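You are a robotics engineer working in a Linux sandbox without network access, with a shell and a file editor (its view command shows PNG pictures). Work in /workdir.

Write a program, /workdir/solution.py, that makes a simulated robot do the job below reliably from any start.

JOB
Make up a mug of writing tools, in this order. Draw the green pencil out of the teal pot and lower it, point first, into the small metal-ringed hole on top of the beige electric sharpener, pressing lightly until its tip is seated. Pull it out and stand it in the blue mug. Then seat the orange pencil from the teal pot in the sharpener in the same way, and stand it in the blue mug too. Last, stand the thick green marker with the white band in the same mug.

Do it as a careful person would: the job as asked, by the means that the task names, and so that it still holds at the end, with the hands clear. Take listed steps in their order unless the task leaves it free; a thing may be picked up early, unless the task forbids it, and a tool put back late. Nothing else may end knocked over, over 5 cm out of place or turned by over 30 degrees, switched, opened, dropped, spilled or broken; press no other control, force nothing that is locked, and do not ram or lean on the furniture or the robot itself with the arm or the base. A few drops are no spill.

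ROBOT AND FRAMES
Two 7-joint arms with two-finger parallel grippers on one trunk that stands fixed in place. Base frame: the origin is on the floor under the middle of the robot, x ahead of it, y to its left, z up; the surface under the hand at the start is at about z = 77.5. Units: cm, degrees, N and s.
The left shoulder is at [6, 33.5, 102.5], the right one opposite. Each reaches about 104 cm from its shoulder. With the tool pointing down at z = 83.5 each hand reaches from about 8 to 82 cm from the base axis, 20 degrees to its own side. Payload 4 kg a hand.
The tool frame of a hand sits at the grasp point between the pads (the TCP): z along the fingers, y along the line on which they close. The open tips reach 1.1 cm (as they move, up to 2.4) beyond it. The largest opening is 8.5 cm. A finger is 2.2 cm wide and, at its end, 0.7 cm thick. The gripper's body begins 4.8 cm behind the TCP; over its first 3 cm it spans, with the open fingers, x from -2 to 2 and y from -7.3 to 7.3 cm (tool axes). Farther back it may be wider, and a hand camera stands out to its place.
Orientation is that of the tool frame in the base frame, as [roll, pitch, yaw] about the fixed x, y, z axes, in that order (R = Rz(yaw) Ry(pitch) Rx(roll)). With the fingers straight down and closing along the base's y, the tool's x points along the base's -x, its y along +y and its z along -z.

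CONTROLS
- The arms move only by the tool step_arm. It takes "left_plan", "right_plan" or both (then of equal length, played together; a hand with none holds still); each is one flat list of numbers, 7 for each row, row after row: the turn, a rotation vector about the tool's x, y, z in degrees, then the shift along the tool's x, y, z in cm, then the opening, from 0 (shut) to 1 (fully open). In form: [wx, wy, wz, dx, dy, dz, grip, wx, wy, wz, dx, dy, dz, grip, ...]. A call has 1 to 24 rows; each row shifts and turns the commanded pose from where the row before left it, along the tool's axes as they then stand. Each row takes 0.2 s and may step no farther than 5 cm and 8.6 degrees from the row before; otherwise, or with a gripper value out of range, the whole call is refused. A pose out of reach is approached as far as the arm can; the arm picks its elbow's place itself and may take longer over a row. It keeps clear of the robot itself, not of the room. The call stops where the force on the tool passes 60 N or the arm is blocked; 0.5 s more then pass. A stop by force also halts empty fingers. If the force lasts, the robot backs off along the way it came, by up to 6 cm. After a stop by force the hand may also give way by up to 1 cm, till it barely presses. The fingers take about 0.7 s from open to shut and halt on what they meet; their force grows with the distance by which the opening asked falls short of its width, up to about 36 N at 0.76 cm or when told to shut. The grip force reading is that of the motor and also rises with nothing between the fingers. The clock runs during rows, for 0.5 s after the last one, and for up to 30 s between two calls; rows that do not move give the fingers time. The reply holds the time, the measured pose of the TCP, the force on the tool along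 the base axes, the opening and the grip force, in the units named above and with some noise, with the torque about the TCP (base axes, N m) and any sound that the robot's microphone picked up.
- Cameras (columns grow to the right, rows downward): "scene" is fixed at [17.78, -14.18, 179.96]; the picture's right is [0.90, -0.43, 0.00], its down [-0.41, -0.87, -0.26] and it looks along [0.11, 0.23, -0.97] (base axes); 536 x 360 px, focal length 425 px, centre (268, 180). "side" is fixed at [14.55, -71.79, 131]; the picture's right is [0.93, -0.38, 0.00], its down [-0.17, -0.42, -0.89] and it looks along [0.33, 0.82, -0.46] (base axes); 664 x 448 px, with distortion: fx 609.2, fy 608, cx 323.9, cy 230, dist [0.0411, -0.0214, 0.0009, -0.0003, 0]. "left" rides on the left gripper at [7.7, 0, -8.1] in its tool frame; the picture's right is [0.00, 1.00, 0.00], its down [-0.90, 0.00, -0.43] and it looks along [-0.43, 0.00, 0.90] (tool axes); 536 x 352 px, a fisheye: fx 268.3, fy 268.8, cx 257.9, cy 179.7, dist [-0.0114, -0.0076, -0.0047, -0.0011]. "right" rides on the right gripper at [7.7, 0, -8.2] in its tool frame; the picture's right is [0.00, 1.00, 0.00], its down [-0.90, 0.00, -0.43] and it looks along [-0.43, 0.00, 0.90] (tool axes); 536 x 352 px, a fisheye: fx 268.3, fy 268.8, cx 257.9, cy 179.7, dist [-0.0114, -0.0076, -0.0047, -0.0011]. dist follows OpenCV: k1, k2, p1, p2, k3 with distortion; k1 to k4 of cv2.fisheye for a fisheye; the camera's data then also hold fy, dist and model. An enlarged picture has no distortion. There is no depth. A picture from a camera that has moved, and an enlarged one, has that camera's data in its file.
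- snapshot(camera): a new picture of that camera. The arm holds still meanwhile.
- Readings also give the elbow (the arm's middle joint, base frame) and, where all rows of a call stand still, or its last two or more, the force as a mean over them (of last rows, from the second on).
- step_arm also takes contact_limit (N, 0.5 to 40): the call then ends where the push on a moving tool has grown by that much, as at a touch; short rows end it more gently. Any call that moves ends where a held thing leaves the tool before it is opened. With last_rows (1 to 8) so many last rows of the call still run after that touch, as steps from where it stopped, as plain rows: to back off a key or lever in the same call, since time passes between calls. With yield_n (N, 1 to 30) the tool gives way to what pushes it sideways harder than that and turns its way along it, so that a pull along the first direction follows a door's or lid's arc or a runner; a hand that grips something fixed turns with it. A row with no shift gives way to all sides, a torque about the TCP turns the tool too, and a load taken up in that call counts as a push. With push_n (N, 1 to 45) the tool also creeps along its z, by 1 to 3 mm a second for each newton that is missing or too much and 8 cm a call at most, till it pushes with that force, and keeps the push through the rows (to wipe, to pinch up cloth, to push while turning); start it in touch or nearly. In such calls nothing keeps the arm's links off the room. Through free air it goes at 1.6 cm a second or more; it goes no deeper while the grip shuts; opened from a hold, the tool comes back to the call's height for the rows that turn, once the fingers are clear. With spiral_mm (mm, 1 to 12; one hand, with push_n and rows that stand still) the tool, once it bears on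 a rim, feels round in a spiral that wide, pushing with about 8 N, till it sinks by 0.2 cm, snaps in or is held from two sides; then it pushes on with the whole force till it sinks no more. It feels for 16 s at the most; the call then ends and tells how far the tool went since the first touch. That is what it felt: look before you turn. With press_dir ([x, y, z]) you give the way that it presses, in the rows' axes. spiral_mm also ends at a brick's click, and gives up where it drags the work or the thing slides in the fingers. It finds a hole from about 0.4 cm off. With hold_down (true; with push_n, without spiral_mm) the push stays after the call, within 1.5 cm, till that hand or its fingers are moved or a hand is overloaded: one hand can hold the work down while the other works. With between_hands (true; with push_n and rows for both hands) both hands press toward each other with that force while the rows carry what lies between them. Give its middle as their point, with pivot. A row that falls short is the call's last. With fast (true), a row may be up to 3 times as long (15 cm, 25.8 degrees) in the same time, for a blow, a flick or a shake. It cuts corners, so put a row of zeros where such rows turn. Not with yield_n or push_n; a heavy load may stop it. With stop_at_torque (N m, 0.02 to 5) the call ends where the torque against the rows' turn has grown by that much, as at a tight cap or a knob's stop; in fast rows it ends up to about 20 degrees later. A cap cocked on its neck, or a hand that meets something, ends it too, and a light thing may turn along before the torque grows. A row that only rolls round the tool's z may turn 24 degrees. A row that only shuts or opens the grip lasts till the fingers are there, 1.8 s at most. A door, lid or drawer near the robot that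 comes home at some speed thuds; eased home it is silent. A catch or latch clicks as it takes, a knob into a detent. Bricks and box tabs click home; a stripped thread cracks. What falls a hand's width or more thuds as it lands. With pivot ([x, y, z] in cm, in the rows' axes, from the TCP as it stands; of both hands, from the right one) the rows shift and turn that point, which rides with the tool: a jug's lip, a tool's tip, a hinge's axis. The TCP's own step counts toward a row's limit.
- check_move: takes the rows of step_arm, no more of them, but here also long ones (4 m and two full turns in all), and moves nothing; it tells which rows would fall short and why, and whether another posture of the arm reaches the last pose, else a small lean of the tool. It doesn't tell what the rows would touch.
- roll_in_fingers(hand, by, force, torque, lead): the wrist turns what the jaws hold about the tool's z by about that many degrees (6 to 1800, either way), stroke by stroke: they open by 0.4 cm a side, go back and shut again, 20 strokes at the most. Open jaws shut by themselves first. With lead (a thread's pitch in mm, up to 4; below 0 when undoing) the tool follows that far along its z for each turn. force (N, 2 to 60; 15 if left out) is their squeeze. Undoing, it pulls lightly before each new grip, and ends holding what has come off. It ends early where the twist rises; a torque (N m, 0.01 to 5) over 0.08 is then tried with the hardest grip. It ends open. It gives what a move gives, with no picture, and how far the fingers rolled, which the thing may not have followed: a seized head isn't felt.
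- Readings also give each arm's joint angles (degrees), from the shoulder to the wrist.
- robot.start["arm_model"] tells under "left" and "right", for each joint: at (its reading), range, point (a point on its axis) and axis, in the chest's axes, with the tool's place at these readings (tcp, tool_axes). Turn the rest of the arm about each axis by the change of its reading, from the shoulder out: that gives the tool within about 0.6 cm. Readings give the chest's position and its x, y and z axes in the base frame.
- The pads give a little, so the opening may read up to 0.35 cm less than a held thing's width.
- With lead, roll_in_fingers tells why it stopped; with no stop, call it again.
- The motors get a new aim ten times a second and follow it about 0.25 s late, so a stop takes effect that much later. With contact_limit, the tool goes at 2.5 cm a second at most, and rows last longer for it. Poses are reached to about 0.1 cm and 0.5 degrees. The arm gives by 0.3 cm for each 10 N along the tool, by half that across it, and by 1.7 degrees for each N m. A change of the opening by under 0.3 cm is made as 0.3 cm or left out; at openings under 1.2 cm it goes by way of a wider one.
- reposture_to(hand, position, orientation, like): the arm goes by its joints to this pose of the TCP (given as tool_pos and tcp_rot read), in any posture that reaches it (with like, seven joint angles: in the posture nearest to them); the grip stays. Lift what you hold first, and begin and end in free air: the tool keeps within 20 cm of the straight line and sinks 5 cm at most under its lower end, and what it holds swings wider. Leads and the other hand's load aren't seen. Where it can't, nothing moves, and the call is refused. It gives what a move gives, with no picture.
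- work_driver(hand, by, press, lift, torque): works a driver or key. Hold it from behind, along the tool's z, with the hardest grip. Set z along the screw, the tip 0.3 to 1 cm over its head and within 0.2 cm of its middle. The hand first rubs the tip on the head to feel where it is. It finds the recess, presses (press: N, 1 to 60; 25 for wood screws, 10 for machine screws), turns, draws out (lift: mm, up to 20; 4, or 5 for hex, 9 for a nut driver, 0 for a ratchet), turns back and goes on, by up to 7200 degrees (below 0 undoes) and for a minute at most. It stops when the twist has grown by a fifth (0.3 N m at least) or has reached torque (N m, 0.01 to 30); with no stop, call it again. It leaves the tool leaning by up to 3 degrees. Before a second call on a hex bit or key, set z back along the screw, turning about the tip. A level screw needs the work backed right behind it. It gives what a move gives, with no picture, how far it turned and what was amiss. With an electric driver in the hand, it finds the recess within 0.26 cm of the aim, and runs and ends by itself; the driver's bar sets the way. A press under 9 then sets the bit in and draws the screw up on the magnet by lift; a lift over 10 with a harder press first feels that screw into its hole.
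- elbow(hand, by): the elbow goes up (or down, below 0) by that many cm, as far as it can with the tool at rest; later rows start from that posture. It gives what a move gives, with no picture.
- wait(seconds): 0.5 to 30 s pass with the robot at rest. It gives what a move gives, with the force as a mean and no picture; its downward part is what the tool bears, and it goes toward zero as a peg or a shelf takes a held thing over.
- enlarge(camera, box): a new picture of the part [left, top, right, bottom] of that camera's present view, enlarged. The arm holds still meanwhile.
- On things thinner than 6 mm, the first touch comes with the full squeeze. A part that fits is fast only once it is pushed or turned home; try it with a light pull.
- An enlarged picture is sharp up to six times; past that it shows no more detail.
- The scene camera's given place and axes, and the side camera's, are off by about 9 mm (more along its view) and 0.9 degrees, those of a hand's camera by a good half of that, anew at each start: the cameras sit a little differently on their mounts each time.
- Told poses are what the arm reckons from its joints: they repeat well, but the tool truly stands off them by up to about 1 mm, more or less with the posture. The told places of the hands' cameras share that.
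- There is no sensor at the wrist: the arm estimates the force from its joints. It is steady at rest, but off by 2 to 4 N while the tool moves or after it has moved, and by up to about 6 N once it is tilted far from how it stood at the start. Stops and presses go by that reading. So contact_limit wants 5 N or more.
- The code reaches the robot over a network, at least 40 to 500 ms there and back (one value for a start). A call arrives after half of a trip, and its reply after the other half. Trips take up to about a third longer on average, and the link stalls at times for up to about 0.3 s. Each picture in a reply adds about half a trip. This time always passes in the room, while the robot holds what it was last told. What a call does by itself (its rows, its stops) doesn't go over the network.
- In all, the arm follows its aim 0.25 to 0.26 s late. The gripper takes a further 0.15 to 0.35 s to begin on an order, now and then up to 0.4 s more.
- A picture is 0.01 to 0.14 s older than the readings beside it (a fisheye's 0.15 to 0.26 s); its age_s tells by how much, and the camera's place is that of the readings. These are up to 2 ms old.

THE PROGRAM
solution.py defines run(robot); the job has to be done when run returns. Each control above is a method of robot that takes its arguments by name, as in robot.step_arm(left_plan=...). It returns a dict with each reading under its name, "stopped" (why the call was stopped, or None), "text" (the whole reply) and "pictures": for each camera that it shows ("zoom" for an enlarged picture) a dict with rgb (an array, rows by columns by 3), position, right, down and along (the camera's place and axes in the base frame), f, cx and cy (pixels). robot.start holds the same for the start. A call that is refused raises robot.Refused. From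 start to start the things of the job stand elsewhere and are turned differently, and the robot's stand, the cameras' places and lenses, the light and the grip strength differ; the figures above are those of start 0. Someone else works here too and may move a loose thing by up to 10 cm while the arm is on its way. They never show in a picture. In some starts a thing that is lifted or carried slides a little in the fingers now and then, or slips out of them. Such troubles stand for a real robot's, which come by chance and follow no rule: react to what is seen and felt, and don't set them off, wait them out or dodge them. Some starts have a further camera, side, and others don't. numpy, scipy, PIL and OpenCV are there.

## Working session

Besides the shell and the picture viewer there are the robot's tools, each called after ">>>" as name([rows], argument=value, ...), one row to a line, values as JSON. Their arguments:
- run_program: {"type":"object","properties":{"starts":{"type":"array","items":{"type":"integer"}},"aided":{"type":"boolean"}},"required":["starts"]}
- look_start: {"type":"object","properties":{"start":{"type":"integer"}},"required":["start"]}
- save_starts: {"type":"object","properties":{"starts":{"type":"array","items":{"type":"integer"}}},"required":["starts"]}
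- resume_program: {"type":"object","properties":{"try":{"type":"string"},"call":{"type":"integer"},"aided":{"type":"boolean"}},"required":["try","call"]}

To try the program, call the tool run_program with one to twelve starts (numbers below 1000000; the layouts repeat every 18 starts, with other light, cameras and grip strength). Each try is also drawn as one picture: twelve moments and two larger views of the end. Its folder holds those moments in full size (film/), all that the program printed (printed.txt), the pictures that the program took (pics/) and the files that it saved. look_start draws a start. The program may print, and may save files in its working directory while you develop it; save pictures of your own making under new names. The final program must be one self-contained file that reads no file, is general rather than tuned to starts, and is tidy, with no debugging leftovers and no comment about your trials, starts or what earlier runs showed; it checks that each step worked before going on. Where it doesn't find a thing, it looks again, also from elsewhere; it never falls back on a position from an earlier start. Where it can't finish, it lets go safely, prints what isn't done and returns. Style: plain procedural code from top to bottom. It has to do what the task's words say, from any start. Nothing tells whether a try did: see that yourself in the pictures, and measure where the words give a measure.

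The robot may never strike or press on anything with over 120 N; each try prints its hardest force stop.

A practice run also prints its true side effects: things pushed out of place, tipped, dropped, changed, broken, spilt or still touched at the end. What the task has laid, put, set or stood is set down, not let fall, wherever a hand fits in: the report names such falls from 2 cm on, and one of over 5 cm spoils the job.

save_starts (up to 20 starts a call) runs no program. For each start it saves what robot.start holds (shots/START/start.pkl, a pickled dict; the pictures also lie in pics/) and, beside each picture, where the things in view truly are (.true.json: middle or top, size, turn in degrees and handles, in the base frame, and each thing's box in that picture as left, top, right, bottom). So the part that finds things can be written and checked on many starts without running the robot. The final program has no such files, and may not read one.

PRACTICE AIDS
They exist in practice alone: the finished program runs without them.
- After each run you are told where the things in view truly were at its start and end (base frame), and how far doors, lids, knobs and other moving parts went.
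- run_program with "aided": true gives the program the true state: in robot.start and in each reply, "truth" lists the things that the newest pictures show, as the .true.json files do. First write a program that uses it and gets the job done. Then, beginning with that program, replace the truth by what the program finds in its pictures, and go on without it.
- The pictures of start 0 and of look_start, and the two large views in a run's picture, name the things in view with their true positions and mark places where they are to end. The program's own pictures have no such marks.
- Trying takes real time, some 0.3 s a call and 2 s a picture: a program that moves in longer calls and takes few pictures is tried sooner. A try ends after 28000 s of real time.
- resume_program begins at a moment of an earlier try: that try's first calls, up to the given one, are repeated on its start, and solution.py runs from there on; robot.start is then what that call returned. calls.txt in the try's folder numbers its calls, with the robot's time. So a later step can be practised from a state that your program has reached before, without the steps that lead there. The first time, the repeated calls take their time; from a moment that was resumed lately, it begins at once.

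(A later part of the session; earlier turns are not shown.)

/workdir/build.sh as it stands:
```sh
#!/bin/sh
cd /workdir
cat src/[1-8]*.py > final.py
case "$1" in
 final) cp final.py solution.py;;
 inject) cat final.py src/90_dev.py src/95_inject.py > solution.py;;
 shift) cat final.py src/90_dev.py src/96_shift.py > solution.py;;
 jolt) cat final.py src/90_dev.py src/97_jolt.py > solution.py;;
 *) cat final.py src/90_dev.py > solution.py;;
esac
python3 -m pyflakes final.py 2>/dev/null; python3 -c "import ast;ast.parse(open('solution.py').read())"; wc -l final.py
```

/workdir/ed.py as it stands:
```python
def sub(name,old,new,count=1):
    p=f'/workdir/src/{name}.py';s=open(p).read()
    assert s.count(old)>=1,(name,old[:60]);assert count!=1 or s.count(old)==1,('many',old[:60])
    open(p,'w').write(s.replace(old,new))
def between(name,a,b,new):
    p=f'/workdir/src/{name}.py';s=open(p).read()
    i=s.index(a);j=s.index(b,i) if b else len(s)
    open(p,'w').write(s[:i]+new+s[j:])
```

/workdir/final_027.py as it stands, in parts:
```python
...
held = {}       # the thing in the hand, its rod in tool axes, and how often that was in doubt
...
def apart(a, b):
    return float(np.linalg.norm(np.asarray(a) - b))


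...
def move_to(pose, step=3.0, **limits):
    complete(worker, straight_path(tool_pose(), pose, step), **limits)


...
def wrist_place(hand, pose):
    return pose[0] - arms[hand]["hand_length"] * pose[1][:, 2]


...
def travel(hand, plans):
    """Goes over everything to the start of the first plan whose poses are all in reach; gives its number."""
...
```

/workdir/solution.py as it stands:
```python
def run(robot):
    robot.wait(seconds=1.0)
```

>>> resume_program(try="030_start42025", call=360)

```text
start 42025: the program ran to its end; ended at 474 s after 1 calls; force stops 0; side effects: pencil was dropped, not set down; pencil was dropped, not set down; picture: runs/036_start42025/film.png
truly, at the start (base frame, cm): pencil middle [38.7, -2.0, 86.7], turned -36.0 degrees; mug blue top [33.3, 42.7, 78.2], turned -93.0 degrees; pencil middle [38.7, 2.0, 86.7], turned 36.0 degrees; marker middle [34.0, -10.5, 78.2], turned 180.0 degrees; pencil middle [35.0, -3.2, 86.7], turned -108.0 degrees; pencil middle [35.0, 3.2, 86.7], turned 108.0 degrees; pencil middle [32.6, 0.0, 86.7], turned 180.0 degrees; store receipt middle [50.5, 25.5, 77.5], turned -88.0 degrees; teal pencil pot middle [36.0, 0.0, 82.5], turned 180.0 degrees; index card middle [50.5, 11.5, 77.5], turned -90.0 degrees; gift certificate middle [50.5, -3.0, 77.5], turned -92.0 degrees; mug middle [33.2, 40.9, 82.2], turned -93.0 degrees; time card middle [50.5, -17.5, 77.5], turned -87.0 degrees; expense card middle [50.5, 40.0, 77.5], turned -93.0 degrees; seal embosser lever middle [69.1, 17.0, 83.8], turned to -0.0 degrees (shut 0.0, open 11.0); hole punch lever middle [68.4, 32.0, 83.3], turned to -0.0 degrees (shut 0.0, open 11.0)
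truly, at the end (base frame, cm): pencil middle [30.5, 44.0, 86.9], turned -150.0 degrees; mug blue top [33.3, 42.7, 78.2], turned -93.0 degrees; pencil middle [32.7, 27.3, 77.8], turned 90.0 degrees; marker middle [34.0, -10.5, 78.2], turned 180.0 degrees; mug middle [33.2, 40.9, 82.2], turned -93.0 degrees; store receipt middle [50.5, 25.5, 77.5], turned -88.0 degrees; pencil middle [35.1, 3.2, 86.7], turned 107.0 degrees; expense card middle [50.5, 40.0, 77.5], turned -93.0 degrees; hole punch lever middle [68.4, 32.0, 83.3], turned to -0.0 degrees (shut 0.0, open 11.0); pencil middle [32.7, 0.0, 86.7], turned 179.0 degrees; index card middle [50.5, 11.5, 77.5], turned -90.0 degrees; seal embosser lever middle [69.1, 17.0, 83.8], turned to -0.0 degrees (shut 0.0, open 11.0); pencil middle [35.0, -3.2, 86.7], turned -108.0 degrees; thick envelope middle [53.0, 74.0, 77.8], turned -94.0 degrees; out tray middle [34.0, 79.0, 79.0], turned 0.0 degrees; fuel receipt middle [51.0, 54.0, 77.5], turned -86.0 degrees
truly, parts that move: seal embosser lever turns from 0 (shut) to 11 (open) degrees: -0 at the start, -0 to -0 on the way, -0 at the end; hole punch lever turns from 0 (shut) to 11 (open) degrees: -0 at the start, -0 to -0 on the way, -0 at the end; stapler lever turns from 0 (shut) to 11 (open) degrees: -0 at the start, -0 to -0 on the way, -0 at the end; adding machine clear key slides from 0 (shut) to 3 (open) mm: -0 at the start, -0 to -0 on the way, -0 at the end
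```

```bash
cd /workdir && python3 - <<'E'
from ed import sub
sub('60_steps','held.update(thing=thing, rod=grip, doubts=0)','held.update(thing=thing, rod=grip, doubts=0, approaches=[])')
sub('60_steps','''    """Lowers the held rod to the cup's floor, leaning against the rim, and lets go."""
''','''    """Lowers the held rod to the cup's floor, leaning against the rim, and lets go.

    A way of coming at the cup that has failed twice gives way to the others.
    """
''')
sub('60_steps','''    _, over, down, away = plans[travel(worker, plans)]
''','''    plans.sort(key=lambda plan: sum(apart(wrist_place(worker, plan[2]), old) < 6.0 for old in held["approaches"]) // 2)
    _, over, down, away = plans[travel(worker, plans)]
''')
sub('60_steps','''    move_to(over, 1.5, contact_limit=8)
''','''    held["approaches"].append(wrist_place(worker, down))
    move_to(over, 1.5, contact_limit=8)
''')
sub('10_head','# the thing in the hand, its rod in tool axes, and how often that was in doubt','# the thing in the hand, its rod in tool axes, and what has gone amiss with it')
E
./build.sh final; python3 lint.py; awk 'length>120' solution.py; diff final_027.py solution.py; cp solution.py final_037.py; rm -rf src_v8; cp -r src src_v8; md5sum solution.py
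```

```text
1425 final.py
unused top []
swap_hands undefined set() unused set() shadows {'worker', 'watcher'}
26a27
> PARKED_JOINTS = {"left": [-19, 32, 57, 47, -28, 112, -170], "right": [8, 15, 37, 66, -9, 102, -104]}
67c68
< held = {}       # the thing in the hand, its rod in tool axes, and how often that was in doubt
---
> held = {}       # the thing in the hand, its rod in tool axes, and what has gone amiss with it
397a399,412
> def twisted(hand):
>     """Whether the wrist or the shoulder has flipped over, which leaves the joints little room."""
>     angles = link["readings"][hand + "_joint angles"]
>     return angles[5] < 0.0 or abs(angles[0]) > 120.0
> 
> 
> def reposture(hand, pose, joints):
>     """Lifts a hand clear and takes it to a pose by the arm's joints, which end near the given angles."""
>     start = tool_pose(hand)
>     complete(hand, straight_path(start, shifted(raised(hand, start, held if hand == worker else None), 6.0 * UP)))
>     command("reposture_to", hand=hand, position=pose[0].tolist(), like=joints,
>             orientation=Rotation.from_matrix(pose[1]).as_euler("xyz", degrees=True).tolist())
> 
> 
400d414
<     move_to(shifted(raised(worker, tool_pose(), held), 6.0 * UP))
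403,405c417
<     command("reposture_to", hand=worker, position=place.tolist(),
<             orientation=Rotation.from_matrix(pointing(azimuth + 42.0, 25.0)).as_euler("xyz", degrees=True).tolist(),
<             like=[azimuth - 18.0, 10.0, 0.0, 95.0, -20.0, 60.0, -120.0])
---
>     reposture(worker, (place, pointing(azimuth + 42.0, 25.0)), [azimuth - 18.0, 10.0, 0.0, 95.0, -20.0, 60.0, -120.0])
411,412c423
<     angles = link["readings"][hand + "_joint angles"]
<     if hand == worker and (angles[5] < 0.0 or abs(angles[0]) > 120.0):
---
>     if hand == worker and twisted(hand):
415c426
<     elif hand == worker and abs(angles[2]) > 25.0:
---
>     elif hand == worker and abs(link["readings"][hand + "_joint angles"][2]) > 25.0:
428,430c439,444
<     places = [np.array([x, y, DESK + 41.0]) for x, y in PARKING[hand]]
<     if apart(tool_pose(hand)[0], places[0]) > 2.0:
<         travel(hand, [[(place, pointing(50.0, 0.0))] for place in places])
---
>     """Takes a hand to the first of its parking places; the others are only stops on the way there."""
>     poses = [(np.array([x, y, DESK + 41.0]), pointing(50.0, 0.0)) for x, y in PARKING[hand]]
>     if apart(tool_pose(hand)[0], poses[0][0]) > 2.0:
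>         persist(lambda: travel(hand, [[pose] for pose in poses]), 1)
>     if apart(tool_pose(hand)[0], poses[0][0]) > 2.0 or twisted(hand):
>         persist(lambda: reposture(hand, poses[0], PARKED_JOINTS[hand]), 1)
996c1010
<     held.update(thing=thing, rod=grip, doubts=0)
---
>     held.update(thing=thing, rod=grip, doubts=0, approaches=[])
1139,1141c1153
<     if held and gripping(held["thing"]):
<         with contextlib.suppress(Setback):
<             lay_down()
---
>     persist(lambda: held and gripping(held["thing"]) and lay_down())
1303c1315,1318
<     """Lowers the held rod to the cup's floor, leaning against the rim, and lets go."""
---
>     """Lowers the held rod to the cup's floor, leaning against the rim, and lets go.
> 
>     A way of coming at the cup that has failed twice gives way to the others.
>     """
1307a1323
>     plans.sort(key=lambda plan: sum(apart(wrist_place(worker, plan[2]), old) < 6.0 for old in held["approaches"]) // 2)
1312a1329
>     held["approaches"].append(wrist_place(worker, down))
18cf46c2b36d0198b289f7c3fc061d70  solution.py
```

>>> run_program(starts=[53005,53006,53007,53008,53009,53010,53011,53012,53013])

```text
start 53005: the program ran to its end; ended at 421 s after 340 calls; force stops 0; side effects: none; picture: runs/037_start53005/film.png
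truly, at the start (base frame, cm): pencil middle [38.7, -2.0, 86.7], turned -36.0 degrees; pencil sharpener hole top [70.0, 2.0, 82.5], turned -90.0 degrees; mug blue top [33.3, 42.7, 78.2], turned -93.0 degrees; pencil middle [38.7, 2.0, 86.7], turned 36.0 degrees; marker middle [34.0, -10.5, 78.2], turned 180.0 degrees; store receipt middle [50.5, 25.5, 77.5], turned -88.0 degrees; expense card middle [50.5, 40.0, 77.5], turned -93.0 degrees; mug middle [33.2, 40.9, 82.2], turned -93.0 degrees; hole punch lever middle [68.4, 32.0, 83.3], turned to -0.0 degrees (shut 0.0, open 11.0); index card middle [50.5, 11.5, 77.5], turned -90.0 degrees; pencil middle [35.0, -3.2, 86.7], turned -108.0 degrees; seal embosser lever middle [69.1, 17.0, 83.8], turned to -0.0 degrees (shut 0.0, open 11.0); pencil middle [35.0, 3.2, 86.7], turned 108.0 degrees; pencil middle [32.6, 0.0, 86.7], turned 180.0 degrees; hole punch middle [68.3, 32.0, 81.2], turned -90.0 degrees; seal embosser middle [68.3, 17.0, 82.5], turned -90.0 degrees
truly, at the end (base frame, cm): pencil middle [30.3, 43.7, 86.9], turned 14.0 degrees; pencil sharpener hole top [70.0, 2.0, 82.5], turned -90.0 degrees; mug blue top [33.3, 42.7, 78.2], turned -93.0 degrees; pencil middle [31.8, 39.9, 86.9], turned 34.0 degrees; marker middle [35.7, 42.1, 84.7], turned 82.0 degrees; parcel middle [32.0, -53.0, 81.0], turned -95.0 degrees; pencil middle [46.8, -38.0, 77.8], turned 2.0 degrees; pencil middle [50.2, -38.0, 77.8], turned 178.0 degrees; pen middle [53.2, -38.0, 77.9], turned 0.0 degrees; thick envelope middle [53.0, 74.0, 77.8], turned -94.0 degrees; out tray middle [34.0, 79.0, 79.0], turned 0.0 degrees; adding machine total key middle [66.4, -41.7, 80.9], slid to -0.0 (shut 0.0, open 0.3); fuel receipt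 middle [51.0, 54.0, 77.5], turned -86.0 degrees; adding machine zero key middle [63.4, -35.5, 80.2], slid to -0.0 (shut 0.0, open 0.3); adding machine three key middle [66.4, -38.6, 80.9], slid to -0.0 (shut 0.0, open 0.3); adding machine two key middle [66.4, -35.5, 80.9], slid to -0.0 (shut 0.0, open 0.3)
truly, parts that move: hole punch lever turns from 0 (shut) to 11 (open) degrees: -0 at the start, -0 to -0 on the way, -0 at the end; seal embosser lever turns from 0 (shut) to 11 (open) degrees: -0 at the start, -0 to -0 on the way, -0 at the end; adding machine clear key slides from 0 (shut) to 3 (open) mm: -0 at the start, -0 to -0 on the way, -0 at the end; adding machine zero key slides from 0 (shut) to 3 (open) mm: -0 at the start, -0 to -0 on the way, -0 at the end; adding machine four key slides from 0 (shut) to 3 (open) mm: -0 at the start, -0 to -0 on the way, -0 at the end; adding machine one key slides from 0 (shut) to 3 (open) mm: -0 at the start, -0 to -0 on the way, -0 at the end; adding machine seven key slides from 0 (shut) to 3 (open) mm: -0 at the start, -0 to -0 on the way, -0 at the end; adding machine five key slides from 0 (shut) to 3 (open) mm: -0 at the start, -0 to -0 on the way, -0 at the end
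Both pencils were seated in the sharpener, and all three things stand in the mug.

start 53006: the program ran to its end; ended at 562 s after 421 calls; force stops 0; side effects: none; picture: runs/037_start53006/film.png
truly, at the start (base frame, cm): pencil middle [38.7, -2.0, 86.7], turned -36.0 degrees; mug blue top [28.2, 14.7, 78.2], turned 140.0 degrees; pencil middle [38.7, 2.0, 86.7], turned 36.0 degrees; marker middle [34.0, -10.5, 78.2], turned 180.0 degrees; pencil middle [35.0, 3.2, 86.7], turned 108.0 degrees; pencil middle [32.6, 0.0, 86.7], turned 180.0 degrees; pencil middle [35.0, -3.2, 86.7], turned -108.0 degrees; mug middle [26.8, 15.8, 82.2], turned 140.0 degrees; index card middle [50.5, 11.5, 77.5], turned -90.0 degrees; teal pencil pot middle [36.0, 0.0, 82.5], turned 180.0 degrees; store receipt middle [50.5, 25.5, 77.5], turned -88.0 degrees; seal embosser lever middle [69.1, 17.0, 83.8], turned to -0.0 degrees (shut 0.0, open 11.0); time card middle [50.5, -17.5, 77.5], turned -87.0 degrees; gift certificate middle [50.5, -3.0, 77.5], turned -92.0 degrees; hole punch lever middle [68.4, 32.0, 83.3], turned to -0.0 degrees (shut 0.0, open 11.0); expense card middle [50.5, 40.0, 77.5], turned -93.0 degrees
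truly, at the end (base frame, cm): pencil middle [28.4, 17.8, 86.9], turned -100.0 degrees; mug blue top [28.2, 14.7, 78.2], turned 140.0 degrees; pencil middle [25.1, 15.4, 86.9], turned 44.0 degrees; marker middle [30.5, 14.4, 84.7], turned 146.0 degrees; parcel middle [32.0, -53.0, 81.0], turned -95.0 degrees; pencil middle [46.8, -38.0, 77.8], turned 2.0 degrees; pencil middle [50.2, -38.0, 77.8], turned 178.0 degrees; pen middle [53.2, -38.0, 77.9], turned 0.0 degrees; thick envelope middle [53.0, 74.0, 77.8], turned -94.0 degrees; out tray middle [34.0, 79.0, 79.0], turned 0.0 degrees; adding machine total key middle [66.4, -41.7, 80.9], slid to -0.0 (shut 0.0, open 0.3); adding machine zero key middle [63.4, -35.5, 80.2], slid to -0.0 (shut 0.0, open 0.3); adding machine three key middle [66.4, -38.6, 80.9], slid to -0.0 (shut 0.0, open 0.3); fuel receipt middle [51.0, 54.0, 77.5], turned -86.0 degrees; adding machine two key middle [66.4, -35.5, 80.9], slid to -0.0 (shut 0.0, open 0.3); adding machine clear key middle [63.4, -32.4, 80.2], slid to -0.0 (shut 0.0, open 0.3)
truly, parts that move: seal embosser lever turns from 0 (shut) to 11 (open) degrees: -0 at the start, -0 to -0 on the way, -0 at the end; hole punch lever turns from 0 (shut) to 11 (open) degrees: -0 at the start, -0 to -0 on the way, -0 at the end; adding machine clear key slides from 0 (shut) to 3 (open) mm: -0 at the start, -0 to -0 on the way, -0 at the end; adding machine zero key slides from 0 (shut) to 3 (open) mm: -0 at the start, -0 to -0 on the way, -0 at the end; adding machine one key slides from 0 (shut) to 3 (open) mm: -0 at the start, -0 to -0 on the way, -0 at the end; adding machine four key slides from 0 (shut) to 3 (open) mm: -0 at the start, -0 to -0 on the way, -0 at the end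; adding machine seven key slides from 0 (shut) to 3 (open) mm: -0 at the start, -0 to -0 on the way, -0 at the end; adding machine five key slides from 0 (shut) to 3 (open) mm: -0 at the start, -0 to -0 on the way, -0 at the end
green pencil: stopped in row 9 (right hand): the held thing left the tool; the commanded pose is now the measured one
Both pencils were seated in the sharpener, and all three things stand in the mug.

start 53007: the program ran to its end; ended at 465 s after 315 calls; force stops 0; side effects: none; picture: runs/037_start53007/film.png
truly, at the start (base frame, cm): pencil middle [43.7, -7.0, 86.7], turned -36.0 degrees; pencil sharpener hole top [75.0, -3.0, 82.5], turned -90.0 degrees; mug blue top [39.5, 10.0, 78.2], turned 53.0 degrees; pencil middle [43.7, -3.0, 86.7], turned 36.0 degrees; marker middle [39.0, -15.5, 78.2], turned 180.0 degrees; mug middle [40.6, 11.4, 82.2], turned 53.0 degrees; pencil middle [40.0, -8.2, 86.7], turned -108.0 degrees; pencil middle [40.0, -1.8, 86.7], turned 108.0 degrees; pencil middle [37.6, -5.0, 86.7], turned 180.0 degrees; store receipt middle [55.5, 20.5, 77.5], turned -88.0 degrees; teal pencil pot middle [41.0, -5.0, 82.5], turned 180.0 degrees; index card middle [55.5, 6.5, 77.5], turned -90.0 degrees; time card middle [55.5, -22.5, 77.5], turned -87.0 degrees; expense card middle [55.5, 35.0, 77.5], turned -93.0 degrees; gift certificate middle [55.5, -8.0, 77.5], turned -92.0 degrees; seal embosser lever middle [74.1, 12.0, 83.8], turned to -0.0 degrees (shut 0.0, open 11.0)
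truly, at the end (base frame, cm): pencil middle [40.4, 13.0, 86.9], turned 33.0 degrees; pencil sharpener hole top [75.0, -3.0, 82.5], turned -90.0 degrees; mug blue top [39.5, 10.0, 78.2], turned 53.0 degrees; pencil middle [36.4, 10.2, 86.8], turned 74.0 degrees; marker middle [40.0, 7.7, 84.7], turned 135.0 degrees; parcel middle [37.0, -58.0, 81.0], turned -95.0 degrees; out tray middle [39.0, 74.0, 79.0], turned 0.0 degrees; pencil middle [51.8, -43.0, 77.8], turned 2.0 degrees; pencil middle [55.2, -43.0, 77.8], turned 178.0 degrees; pen middle [58.2, -43.0, 77.9], turned 0.0 degrees; thick envelope middle [58.0, 69.0, 77.8], turned -94.0 degrees
truly, parts that move: seal embosser lever turns from 0 (shut) to 11 (open) degrees: -0 at the start, -0 to -0 on the way, -0 at the end; adding machine four key slides from 0 (shut) to 3 (open) mm: -0 at the start, -0 to -0 on the way, -0 at the end; adding machine seven key slides from 0 (shut) to 3 (open) mm: -0 at the start, -0 to -0 on the way, -0 at the end; adding machine one key slides from 0 (shut) to 3 (open) mm: -0 at the start, -0 to -0 on the way, -0 at the end; adding machine clear key slides from 0 (shut) to 3 (open) mm: -0 at the start, -0 to -0 on the way, -0 at the end; adding machine five key slides from 0 (shut) to 3 (open) mm: -0 at the start, -0 to -0 on the way, -0 at the end; hole punch lever turns from 0 (shut) to 11 (open) degrees: -0 at the start, -0 to -0 on the way, -0 at the end; adding machine zero key slides from 0 (shut) to 3 (open) mm: -0 at the start, -0 to -0 on the way, -0 at the end
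Both pencils were seated in the sharpener, and all three things stand in the mug.

start 53008: the program ran to its end; ended at 436 s after 327 calls; force stops 0; side effects: none; picture: runs/037_start53008/film.png
truly, at the start (base frame, cm): pencil middle [38.7, -12.0, 86.7], turned -36.0 degrees; mug blue top [27.4, 27.6, 78.2], turned 161.0 degrees; pencil middle [38.7, -8.0, 86.7], turned 36.0 degrees; marker middle [34.0, -20.5, 78.2], turned 180.0 degrees; pencil middle [35.0, -6.8, 86.7], turned 108.0 degrees; store receipt middle [50.5, 15.5, 77.5], turned -88.0 degrees; pencil middle [32.6, -10.0, 86.7], turned 180.0 degrees; index card middle [50.5, 1.5, 77.5], turned -90.0 degrees; pencil middle [34.9, -13.2, 86.7], turned -108.0 degrees; teal pencil pot middle [36.0, -10.0, 82.5], turned 180.0 degrees; time card middle [50.5, -27.5, 77.5], turned -87.0 degrees; seal embosser lever middle [69.1, 7.0, 83.8], turned to -0.0 degrees (shut 0.0, open 11.0); hole punch lever middle [68.4, 22.0, 83.3], turned to -0.0 degrees (shut 0.0, open 11.0); mug middle [25.7, 28.2, 82.2], turned 161.0 degrees; expense card middle [50.5, 30.0, 77.5], turned -93.0 degrees; pencil middle [46.8, -48.0, 77.8], turned 2.0 degrees
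truly, at the end (base frame, cm): pencil middle [24.3, 27.6, 86.9], turned 65.0 degrees; mug blue top [27.4, 27.6, 78.2], turned 161.0 degrees; pencil middle [26.8, 24.6, 86.9], turned 72.0 degrees; marker middle [29.7, 27.5, 84.7], turned 144.0 degrees; pencil middle [46.8, -48.0, 77.8], turned 2.0 degrees; pencil middle [50.2, -48.0, 77.8], turned 178.0 degrees; out tray middle [34.0, 69.0, 79.0], turned 0.0 degrees; pen middle [53.2, -48.0, 77.9], turned 0.0 degrees; thick envelope middle [53.0, 64.0, 77.8], turned -94.0 degrees; adding machine zero key middle [63.4, -45.5, 80.2], slid to -0.0 (shut 0.0, open 0.3); adding machine clear key middle [63.4, -42.4, 80.2], slid to -0.0 (shut 0.0, open 0.3); adding machine two key middle [66.4, -45.5, 80.9], slid to -0.0 (shut 0.0, open 0.3); adding machine one key middle [66.4, -42.4, 80.9], slid to -0.0 (shut 0.0, open 0.3); adding machine three key middle [66.4, -48.6, 80.9], slid to -0.0 (shut 0.0, open 0.3); parcel middle [32.0, -63.0, 81.0], turned -95.0 degrees; adding machine total key middle [66.4, -51.7, 80.9], slid to -0.0 (shut 0.0, open 0.3)
truly, parts that move: seal embosser lever turns from 0 (shut) to 11 (open) degrees: -0 at the start, -0 to -0 on the way, -0 at the end; hole punch lever turns from 0 (shut) to 11 (open) degrees: -0 at the start, -0 to -0 on the way, -0 at the end; adding machine clear key slides from 0 (shut) to 3 (open) mm: -0 at the start, -0 to -0 on the way, -0 at the end; adding machine one key slides from 0 (shut) to 3 (open) mm: -0 at the start, -0 to -0 on the way, -0 at the end; adding machine zero key slides from 0 (shut) to 3 (open) mm: -0 at the start, -0 to -0 on the way, -0 at the end; adding machine seven key slides from 0 (shut) to 3 (open) mm: -0 at the start, -0 to -0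 on the way, -0 at the end; adding machine four key slides from 0 (shut) to 3 (open) mm: -0 at the start, -0 to -0 on the way, -0 at the end; stapler lever turns from 0 (shut) to 11 (open) degrees: -0 at the start, -0 to -0 on the way, -0 at the end
Both pencils were seated in the sharpener, and all three things stand in the mug.

start 53009: the program ran to its end; ended at 746 s after 516 calls; force stops 0; side effects: none; picture: runs/037_start53009/film.png
truly, at the start (base frame, cm): pencil middle [38.7, -7.0, 86.7], turned -36.0 degrees; mug blue top [30.2, 21.6, 78.2], turned 119.0 degrees; pencil middle [38.7, -3.0, 86.7], turned 36.0 degrees; marker middle [34.0, -15.5, 78.2], turned 180.0 degrees; pencil middle [35.0, -1.8, 86.7], turned 108.0 degrees; time card middle [50.5, -22.5, 77.5], turned -87.0 degrees; pencil middle [32.6, -5.0, 86.7], turned 180.0 degrees; pencil middle [35.0, -8.2, 86.7], turned -108.0 degrees; index card middle [50.5, 6.5, 77.5], turned -90.0 degrees; pencil middle [46.8, -43.0, 77.8], turned 2.0 degrees; pencil middle [50.2, -43.0, 77.8], turned 178.0 degrees; mug middle [29.4, 23.2, 82.2], turned 119.0 degrees; store receipt middle [50.5, 20.5, 77.5], turned -88.0 degrees; teal pencil pot middle [36.0, -5.0, 82.5], turned 180.0 degrees; pen middle [53.2, -43.0, 77.9], turned 0.0 degrees; adding machine clear key middle [63.4, -37.4, 80.2], slid to -0.0 (shut 0.0, open 0.3)
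truly, at the end (base frame, cm): pencil middle [27.1, 21.9, 86.8], turned -95.0 degrees; mug blue top [30.2, 21.6, 78.2], turned 119.0 degrees; pencil middle [29.3, 18.6, 86.9], turned 67.0 degrees; marker middle [32.5, 22.2, 84.7], turned 110.0 degrees; pencil middle [46.8, -43.0, 77.8], turned 2.0 degrees; pencil middle [50.2, -43.0, 77.8], turned 178.0 degrees; pen middle [53.2, -43.0, 77.9], turned 0.0 degrees; out tray middle [34.0, 74.0, 79.0], turned 0.0 degrees; parcel middle [32.0, -58.0, 81.0], turned -95.0 degrees; thick envelope middle [53.0, 69.0, 77.8], turned -94.0 degrees; adding machine zero key middle [63.4, -40.5, 80.2], slid to -0.0 (shut 0.0, open 0.3); adding machine clear key middle [63.4, -37.4, 80.2], slid to -0.0 (shut 0.0, open 0.3); adding machine three key middle [66.4, -43.6, 80.9], slid to -0.0 (shut 0.0, open 0.3); adding machine total key middle [66.4, -46.7, 80.9], slid to -0.0 (shut 0.0, open 0.3); adding machine two key middle [66.4, -40.5, 80.9], slid to -0.0 (shut 0.0, open 0.3); adding machine one key middle [66.4, -37.4, 80.9], slid to -0.0 (shut 0.0, open 0.3)
truly, parts that move: adding machine clear key slides from 0 (shut) to 3 (open) mm: -0 at the start, -0 to -0 on the way, -0 at the end; adding machine zero key slides from 0 (shut) to 3 (open) mm: -0 at the start, -0 to -0 on the way, -0 at the end; adding machine one key slides from 0 (shut) to 3 (open) mm: -0 at the start, -0 to -0 on the way, -0 at the end; adding machine two key slides from 0 (shut) to 3 (open) mm: -0 at the start, -0 to -0 on the way, -0 at the end; adding machine four key slides from 0 (shut) to 3 (open) mm: -0 at the start, -0 to -0 on the way, -0 at the end; adding machine three key slides from 0 (shut) to 3 (open) mm: -0 at the start, -0 to -0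 on the way, -0 at the end; adding machine total key slides from 0 (shut) to 3 (open) mm: -0 at the start, -0 to -0 on the way, -0 at the end; adding machine five key slides from 0 (shut) to 3 (open) mm: -0 at the start, -0 to -0 on the way, -0 at the end
green pencil: stopped in row 11 (right hand): the held thing left the tool; the commanded pose is now the measured one
green pencil: the green pencil left the fingers
Both pencils were seated in the sharpener, and all three things stand in the mug.

start 53010: the program ran to its end; ended at 431 s after 324 calls; force stops 0; side effects: none; picture: runs/037_start53010/film.png
truly, at the start (base frame, cm): pencil middle [43.7, -7.0, 86.7], turned -36.0 degrees; mug blue top [28.3, 31.7, 78.2], turned -10.0 degrees; pencil middle [43.7, -3.0, 86.7], turned 36.0 degrees; marker middle [39.0, -15.5, 78.2], turned 180.0 degrees; pencil middle [40.0, -8.2, 86.7], turned -108.0 degrees; pencil middle [37.6, -5.0, 86.7], turned 180.0 degrees; pencil middle [40.0, -1.8, 86.7], turned 108.0 degrees; teal pencil pot middle [41.0, -5.0, 82.5], turned 180.0 degrees; store receipt middle [55.5, 20.5, 77.5], turned -88.0 degrees; mug middle [30.1, 31.4, 82.2], turned -10.0 degrees; index card middle [55.5, 6.5, 77.5], turned -90.0 degrees; time card middle [55.5, -22.5, 77.5], turned -87.0 degrees; gift certificate middle [55.5, -8.0, 77.5], turned -92.0 degrees; expense card middle [55.5, 35.0, 77.5], turned -93.0 degrees; seal embosser lever middle [74.1, 12.0, 83.8], turned to -0.0 degrees (shut 0.0, open 11.0); hole punch lever middle [73.3, 27.0, 83.3], turned to -0.0 degrees (shut 0.0, open 11.0)
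truly, at the end (base frame, cm): pencil middle [29.9, 34.3, 86.9], turned 13.0 degrees; mug blue top [28.3, 31.7, 78.2], turned -10.0 degrees; pencil middle [31.2, 30.5, 86.9], turned 47.0 degrees; marker middle [26.8, 29.9, 84.7], turned 78.0 degrees; parcel middle [37.0, -58.0, 81.0], turned -95.0 degrees; out tray middle [39.0, 74.0, 79.0], turned 0.0 degrees; pencil middle [51.8, -43.0, 77.8], turned 2.0 degrees; pencil middle [55.2, -43.0, 77.8], turned 178.0 degrees; pen middle [58.2, -43.0, 77.9], turned 0.0 degrees; thick envelope middle [58.0, 69.0, 77.8], turned -94.0 degrees
truly, parts that move: seal embosser lever turns from 0 (shut) to 11 (open) degrees: -0 at the start, -0 to -0 on the way, -0 at the end; hole punch lever turns from 0 (shut) to 11 (open) degrees: -0 at the start, -0 to -0 on the way, -0 at the end; adding machine clear key slides from 0 (shut) to 3 (open) mm: -0 at the start, -0 to -0 on the way, -0 at the end; adding machine one key slides from 0 (shut) to 3 (open) mm: -0 at the start, -0 to -0 on the way, -0 at the end; adding machine four key slides from 0 (shut) to 3 (open) mm: -0 at the start, -0 to -0 on the way, -0 at the end; adding machine seven key slides from 0 (shut) to 3 (open) mm: -0 at the start, -0 to -0 on the way, -0 at the end; adding machine zero key slides from 0 (shut) to 3 (open) mm: -0 at the start, -0 to -0 on the way, -0 at the end
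Both pencils were seated in the sharpener, and all three things stand in the mug.

start 53011: the program ran to its end; ended at 434 s after 312 calls; force stops 0; side effects: none; picture: runs/037_start53011/film.png
truly, at the start (base frame, cm): pencil middle [38.7, -7.0, 86.7], turned -36.0 degrees; pencil sharpener hole top [70.0, -3.0, 82.5], turned -90.0 degrees; mug blue top [23.6, 12.3, 78.2], turned 75.0 degrees; pencil middle [38.7, -3.0, 86.7], turned 36.0 degrees; marker middle [34.0, -15.5, 78.2], turned 180.0 degrees; pencil middle [35.0, -8.2, 86.7], turned -108.0 degrees; time card middle [50.5, -22.5, 77.5], turned -87.0 degrees; pencil middle [32.6, -5.0, 86.7], turned 180.0 degrees; pencil middle [35.0, -1.8, 86.7], turned 108.0 degrees; gift certificate middle [50.5, -8.0, 77.5], turned -92.0 degrees; adding machine clear key middle [63.4, -37.4, 80.2], slid to -0.0 (shut 0.0, open 0.3); teal pencil pot middle [36.0, -5.0, 82.5], turned 180.0 degrees; adding machine one key middle [66.4, -37.4, 80.9], slid to -0.0 (shut 0.0, open 0.3); adding machine zero key middle [63.4, -40.5, 80.2], slid to -0.0 (shut 0.0, open 0.3); store receipt middle [50.5, 20.5, 77.5], turned -88.0 degrees; pencil middle [50.2, -43.0, 77.8], turned 178.0 degrees
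truly, at the end (base frame, cm): pencil middle [20.4, 12.4, 86.9], turned 65.0 degrees; pencil sharpener hole top [70.0, -3.0, 82.5], turned -90.0 degrees; mug blue top [23.6, 12.3, 78.2], turned 75.0 degrees; pencil middle [22.1, 9.6, 86.9], turned 52.0 degrees; marker middle [25.8, 12.2, 84.7], turned 135.0 degrees; pencil middle [46.8, -43.0, 77.8], turned 2.0 degrees; pencil middle [50.2, -43.0, 77.8], turned 178.0 degrees; pen middle [53.2, -43.0, 77.9], turned 0.0 degrees; parcel middle [32.0, -58.0, 81.0], turned -95.0 degrees; out tray middle [34.0, 74.0, 79.0], turned 0.0 degrees; thick envelope middle [53.0, 69.0, 77.8], turned -94.0 degrees; adding machine zero key middle [63.4, -40.5, 80.2], slid to -0.0 (shut 0.0, open 0.3); adding machine clear key middle [63.4, -37.4, 80.2], slid to -0.0 (shut 0.0, open 0.3); adding machine three key middle [66.4, -43.6, 80.9], slid to -0.0 (shut 0.0, open 0.3); adding machine total key middle [66.4, -46.7, 80.9], slid to -0.0 (shut 0.0, open 0.3); adding machine two key middle [66.4, -40.5, 80.9], slid to -0.0 (shut 0.0, open 0.3)
truly, parts that move: adding machine clear key slides from 0 (shut) to 3 (open) mm: -0 at the start, -0 to -0 on the way, -0 at the end; adding machine one key slides from 0 (shut) to 3 (open) mm: -0 at the start, -0 to -0 on the way, -0 at the end; adding machine zero key slides from 0 (shut) to 3 (open) mm: -0 at the start, -0 to -0 on the way, -0 at the end; seal embosser lever turns from 0 (shut) to 11 (open) degrees: -0 at the start, -0 to -0 on the way, -0 at the end; adding machine four key slides from 0 (shut) to 3 (open) mm: -0 at the start, -0 to -0 on the way, -0 at the end; adding machine seven key slides from 0 (shut) to 3 (open) mm: -0 at the start, -0 to -0 on the way, -0 at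 the end; hole punch lever turns from 0 (shut) to 11 (open) degrees: -0 at the start, -0 to -0 on the way, -0 at the end; adding machine three key slides from 0 (shut) to 3 (open) mm: -0 at the start, -0 to -0 on the way, -0 at the end
Both pencils were seated in the sharpener, and all three things stand in the mug.

start 53012: the program ran to its end; ended at 402 s after 321 calls; force stops 0; side effects: none; picture: runs/037_start53012/film.png
truly, at the start (base frame, cm): pencil middle [38.7, -12.0, 86.7], turned -36.0 degrees; pencil sharpener hole top [70.0, -8.0, 82.5], turned -90.0 degrees; mug blue top [28.2, 15.2, 78.2], turned 36.0 degrees; pencil middle [38.7, -8.0, 86.7], turned 36.0 degrees; marker middle [34.0, -20.5, 78.2], turned 180.0 degrees; pencil middle [34.9, -13.2, 86.7], turned -108.0 degrees; time card middle [50.5, -27.5, 77.5], turned -87.0 degrees; pencil middle [35.0, -6.8, 86.7], turned 108.0 degrees; store receipt middle [50.5, 15.5, 77.5], turned -88.0 degrees; mug middle [29.7, 16.2, 82.2], turned 36.0 degrees; pencil middle [32.6, -10.0, 86.7], turned 180.0 degrees; index card middle [50.5, 1.5, 77.5], turned -90.0 degrees; teal pencil pot middle [36.0, -10.0, 82.5], turned 180.0 degrees; gift certificate middle [50.5, -13.0, 77.5], turned -92.0 degrees; pencil middle [46.8, -48.0, 77.8], turned 2.0 degrees; pencil middle [50.2, -48.0, 77.8], turned 178.0 degrees
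truly, at the end (base frame, cm): pencil middle [25.1, 15.2, 86.9], turned 62.0 degrees; pencil sharpener hole top [70.0, -8.0, 82.5], turned -90.0 degrees; mug blue top [28.2, 15.2, 78.2], turned 36.0 degrees; pencil middle [27.2, 12.2, 86.9], turned 41.0 degrees; marker middle [30.4, 16.1, 84.7], turned 111.0 degrees; pencil middle [46.8, -48.0, 77.8], turned 2.0 degrees; pencil middle [50.2, -48.0, 77.8], turned 178.0 degrees; out tray middle [34.0, 69.0, 79.0], turned 0.0 degrees; pen middle [53.2, -48.0, 77.9], turned 0.0 degrees; thick envelope middle [53.0, 64.0, 77.8], turned -94.0 degrees; adding machine zero key middle [63.4, -45.5, 80.2], slid to -0.0 (shut 0.0, open 0.3); adding machine clear key middle [63.4, -42.4, 80.2], slid to -0.0 (shut 0.0, open 0.3); adding machine two key middle [66.4, -45.5, 80.9], slid to -0.0 (shut 0.0, open 0.3); adding machine one key middle [66.4, -42.4, 80.9], slid to -0.0 (shut 0.0, open 0.3); adding machine three key middle [66.4, -48.6, 80.9], slid to -0.0 (shut 0.0, open 0.3); parcel middle [32.0, -63.0, 81.0], turned -95.0 degrees
truly, parts that move: adding machine clear key slides from 0 (shut) to 3 (open) mm: -0 at the start, -0 to -0 on the way, -0 at the end; adding machine one key slides from 0 (shut) to 3 (open) mm: -0 at the start, -0 to -0 on the way, -0 at the end; adding machine zero key slides from 0 (shut) to 3 (open) mm: -0 at the start, -0 to -0 on the way, -0 at the end; seal embosser lever turns from 0 (shut) to 11 (open) degrees: -0 at the start, -0 to -0 on the way, -0 at the end; adding machine seven key slides from 0 (shut) to 3 (open) mm: -0 at the start, -0 to -0 on the way, -0 at the end; adding machine four key slides from 0 (shut) to 3 (open) mm: -0 at the start, -0 to -0 on the way, -0 at the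 end; hole punch lever turns from 0 (shut) to 11 (open) degrees: -0 at the start, -0 to -0 on the way, -0 at the end; stapler lever turns from 0 (shut) to 11 (open) degrees: -0 at the start, -0 to -0 on the way, -0 at the end
Both pencils were seated in the sharpener, and all three things stand in the mug.

start 53013: the program ran to its end; ended at 454 s after 345 calls; force stops 0; side effects: none; picture: runs/037_start53013/film.png
truly, at the start (base frame, cm): pencil middle [38.7, -7.0, 86.7], turned -36.0 degrees; mug blue top [33.1, 29.9, 78.2], turned -102.0 degrees; pencil middle [38.7, -3.0, 86.7], turned 36.0 degrees; marker middle [34.0, -15.5, 78.2], turned 180.0 degrees; pencil middle [35.0, -1.8, 86.7], turned 108.0 degrees; pencil middle [35.0, -8.2, 86.7], turned -108.0 degrees; mug middle [32.7, 28.1, 82.2], turned -102.0 degrees; time card middle [50.5, -22.5, 77.5], turned -87.0 degrees; store receipt middle [50.5, 20.5, 77.5], turned -88.0 degrees; pencil middle [32.6, -5.0, 86.7], turned 180.0 degrees; index card middle [50.5, 6.5, 77.5], turned -90.0 degrees; adding machine clear key middle [63.4, -37.4, 80.2], slid to -0.0 (shut 0.0, open 0.3); pencil middle [46.8, -43.0, 77.8], turned 2.0 degrees; teal pencil pot middle [36.0, -5.0, 82.5], turned 180.0 degrees; pencil middle [50.2, -43.0, 77.8], turned 178.0 degrees; pen middle [53.2, -43.0, 77.9], turned 0.0 degrees
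truly, at the end (base frame, cm): pencil middle [34.9, 32.5, 86.9], turned 8.0 degrees; mug blue top [33.1, 29.9, 78.2], turned -102.0 degrees; pencil middle [36.0, 28.5, 86.9], turned 42.0 degrees; marker middle [31.5, 28.2, 84.7], turned 73.0 degrees; pencil middle [46.8, -43.0, 77.8], turned 2.0 degrees; pencil middle [50.2, -43.0, 77.8], turned 178.0 degrees; pen middle [53.2, -43.0, 77.9], turned 0.0 degrees; parcel middle [32.0, -58.0, 81.0], turned -95.0 degrees; out tray middle [34.0, 74.0, 79.0], turned 0.0 degrees; thick envelope middle [53.0, 69.0, 77.8], turned -94.0 degrees; adding machine zero key middle [63.4, -40.5, 80.2], slid to -0.0 (shut 0.0, open 0.3); adding machine clear key middle [63.4, -37.4, 80.2], slid to -0.0 (shut 0.0, open 0.3); adding machine three key middle [66.4, -43.6, 80.9], slid to -0.0 (shut 0.0, open 0.3); adding machine total key middle [66.4, -46.7, 80.9], slid to -0.0 (shut 0.0, open 0.3); adding machine two key middle [66.4, -40.5, 80.9], slid to -0.0 (shut 0.0, open 0.3); adding machine one key middle [66.4, -37.4, 80.9], slid to -0.0 (shut 0.0, open 0.3)
truly, parts that move: adding machine clear key slides from 0 (shut) to 3 (open) mm: -0 at the start, -0 to -0 on the way, -0 at the end; adding machine one key slides from 0 (shut) to 3 (open) mm: -0 at the start, -0 to -0 on the way, -0 at the end; adding machine zero key slides from 0 (shut) to 3 (open) mm: -0 at the start, -0 to -0 on the way, -0 at the end; adding machine two key slides from 0 (shut) to 3 (open) mm: -0 at the start, -0 to -0 on the way, -0 at the end; adding machine four key slides from 0 (shut) to 3 (open) mm: -0 at the start, -0 to -0 on the way, -0 at the end; adding machine three key slides from 0 (shut) to 3 (open) mm: -0 at the start, -0 to -0 on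 the way, -0 at the end; adding machine total key slides from 0 (shut) to 3 (open) mm: -0 at the start, -0 to -0 on the way, -0 at the end; adding machine five key slides from 0 (shut) to 3 (open) mm: -0 at the start, -0 to -0 on the way, -0 at the end
Both pencils were seated in the sharpener, and all three things stand in the mug.
```

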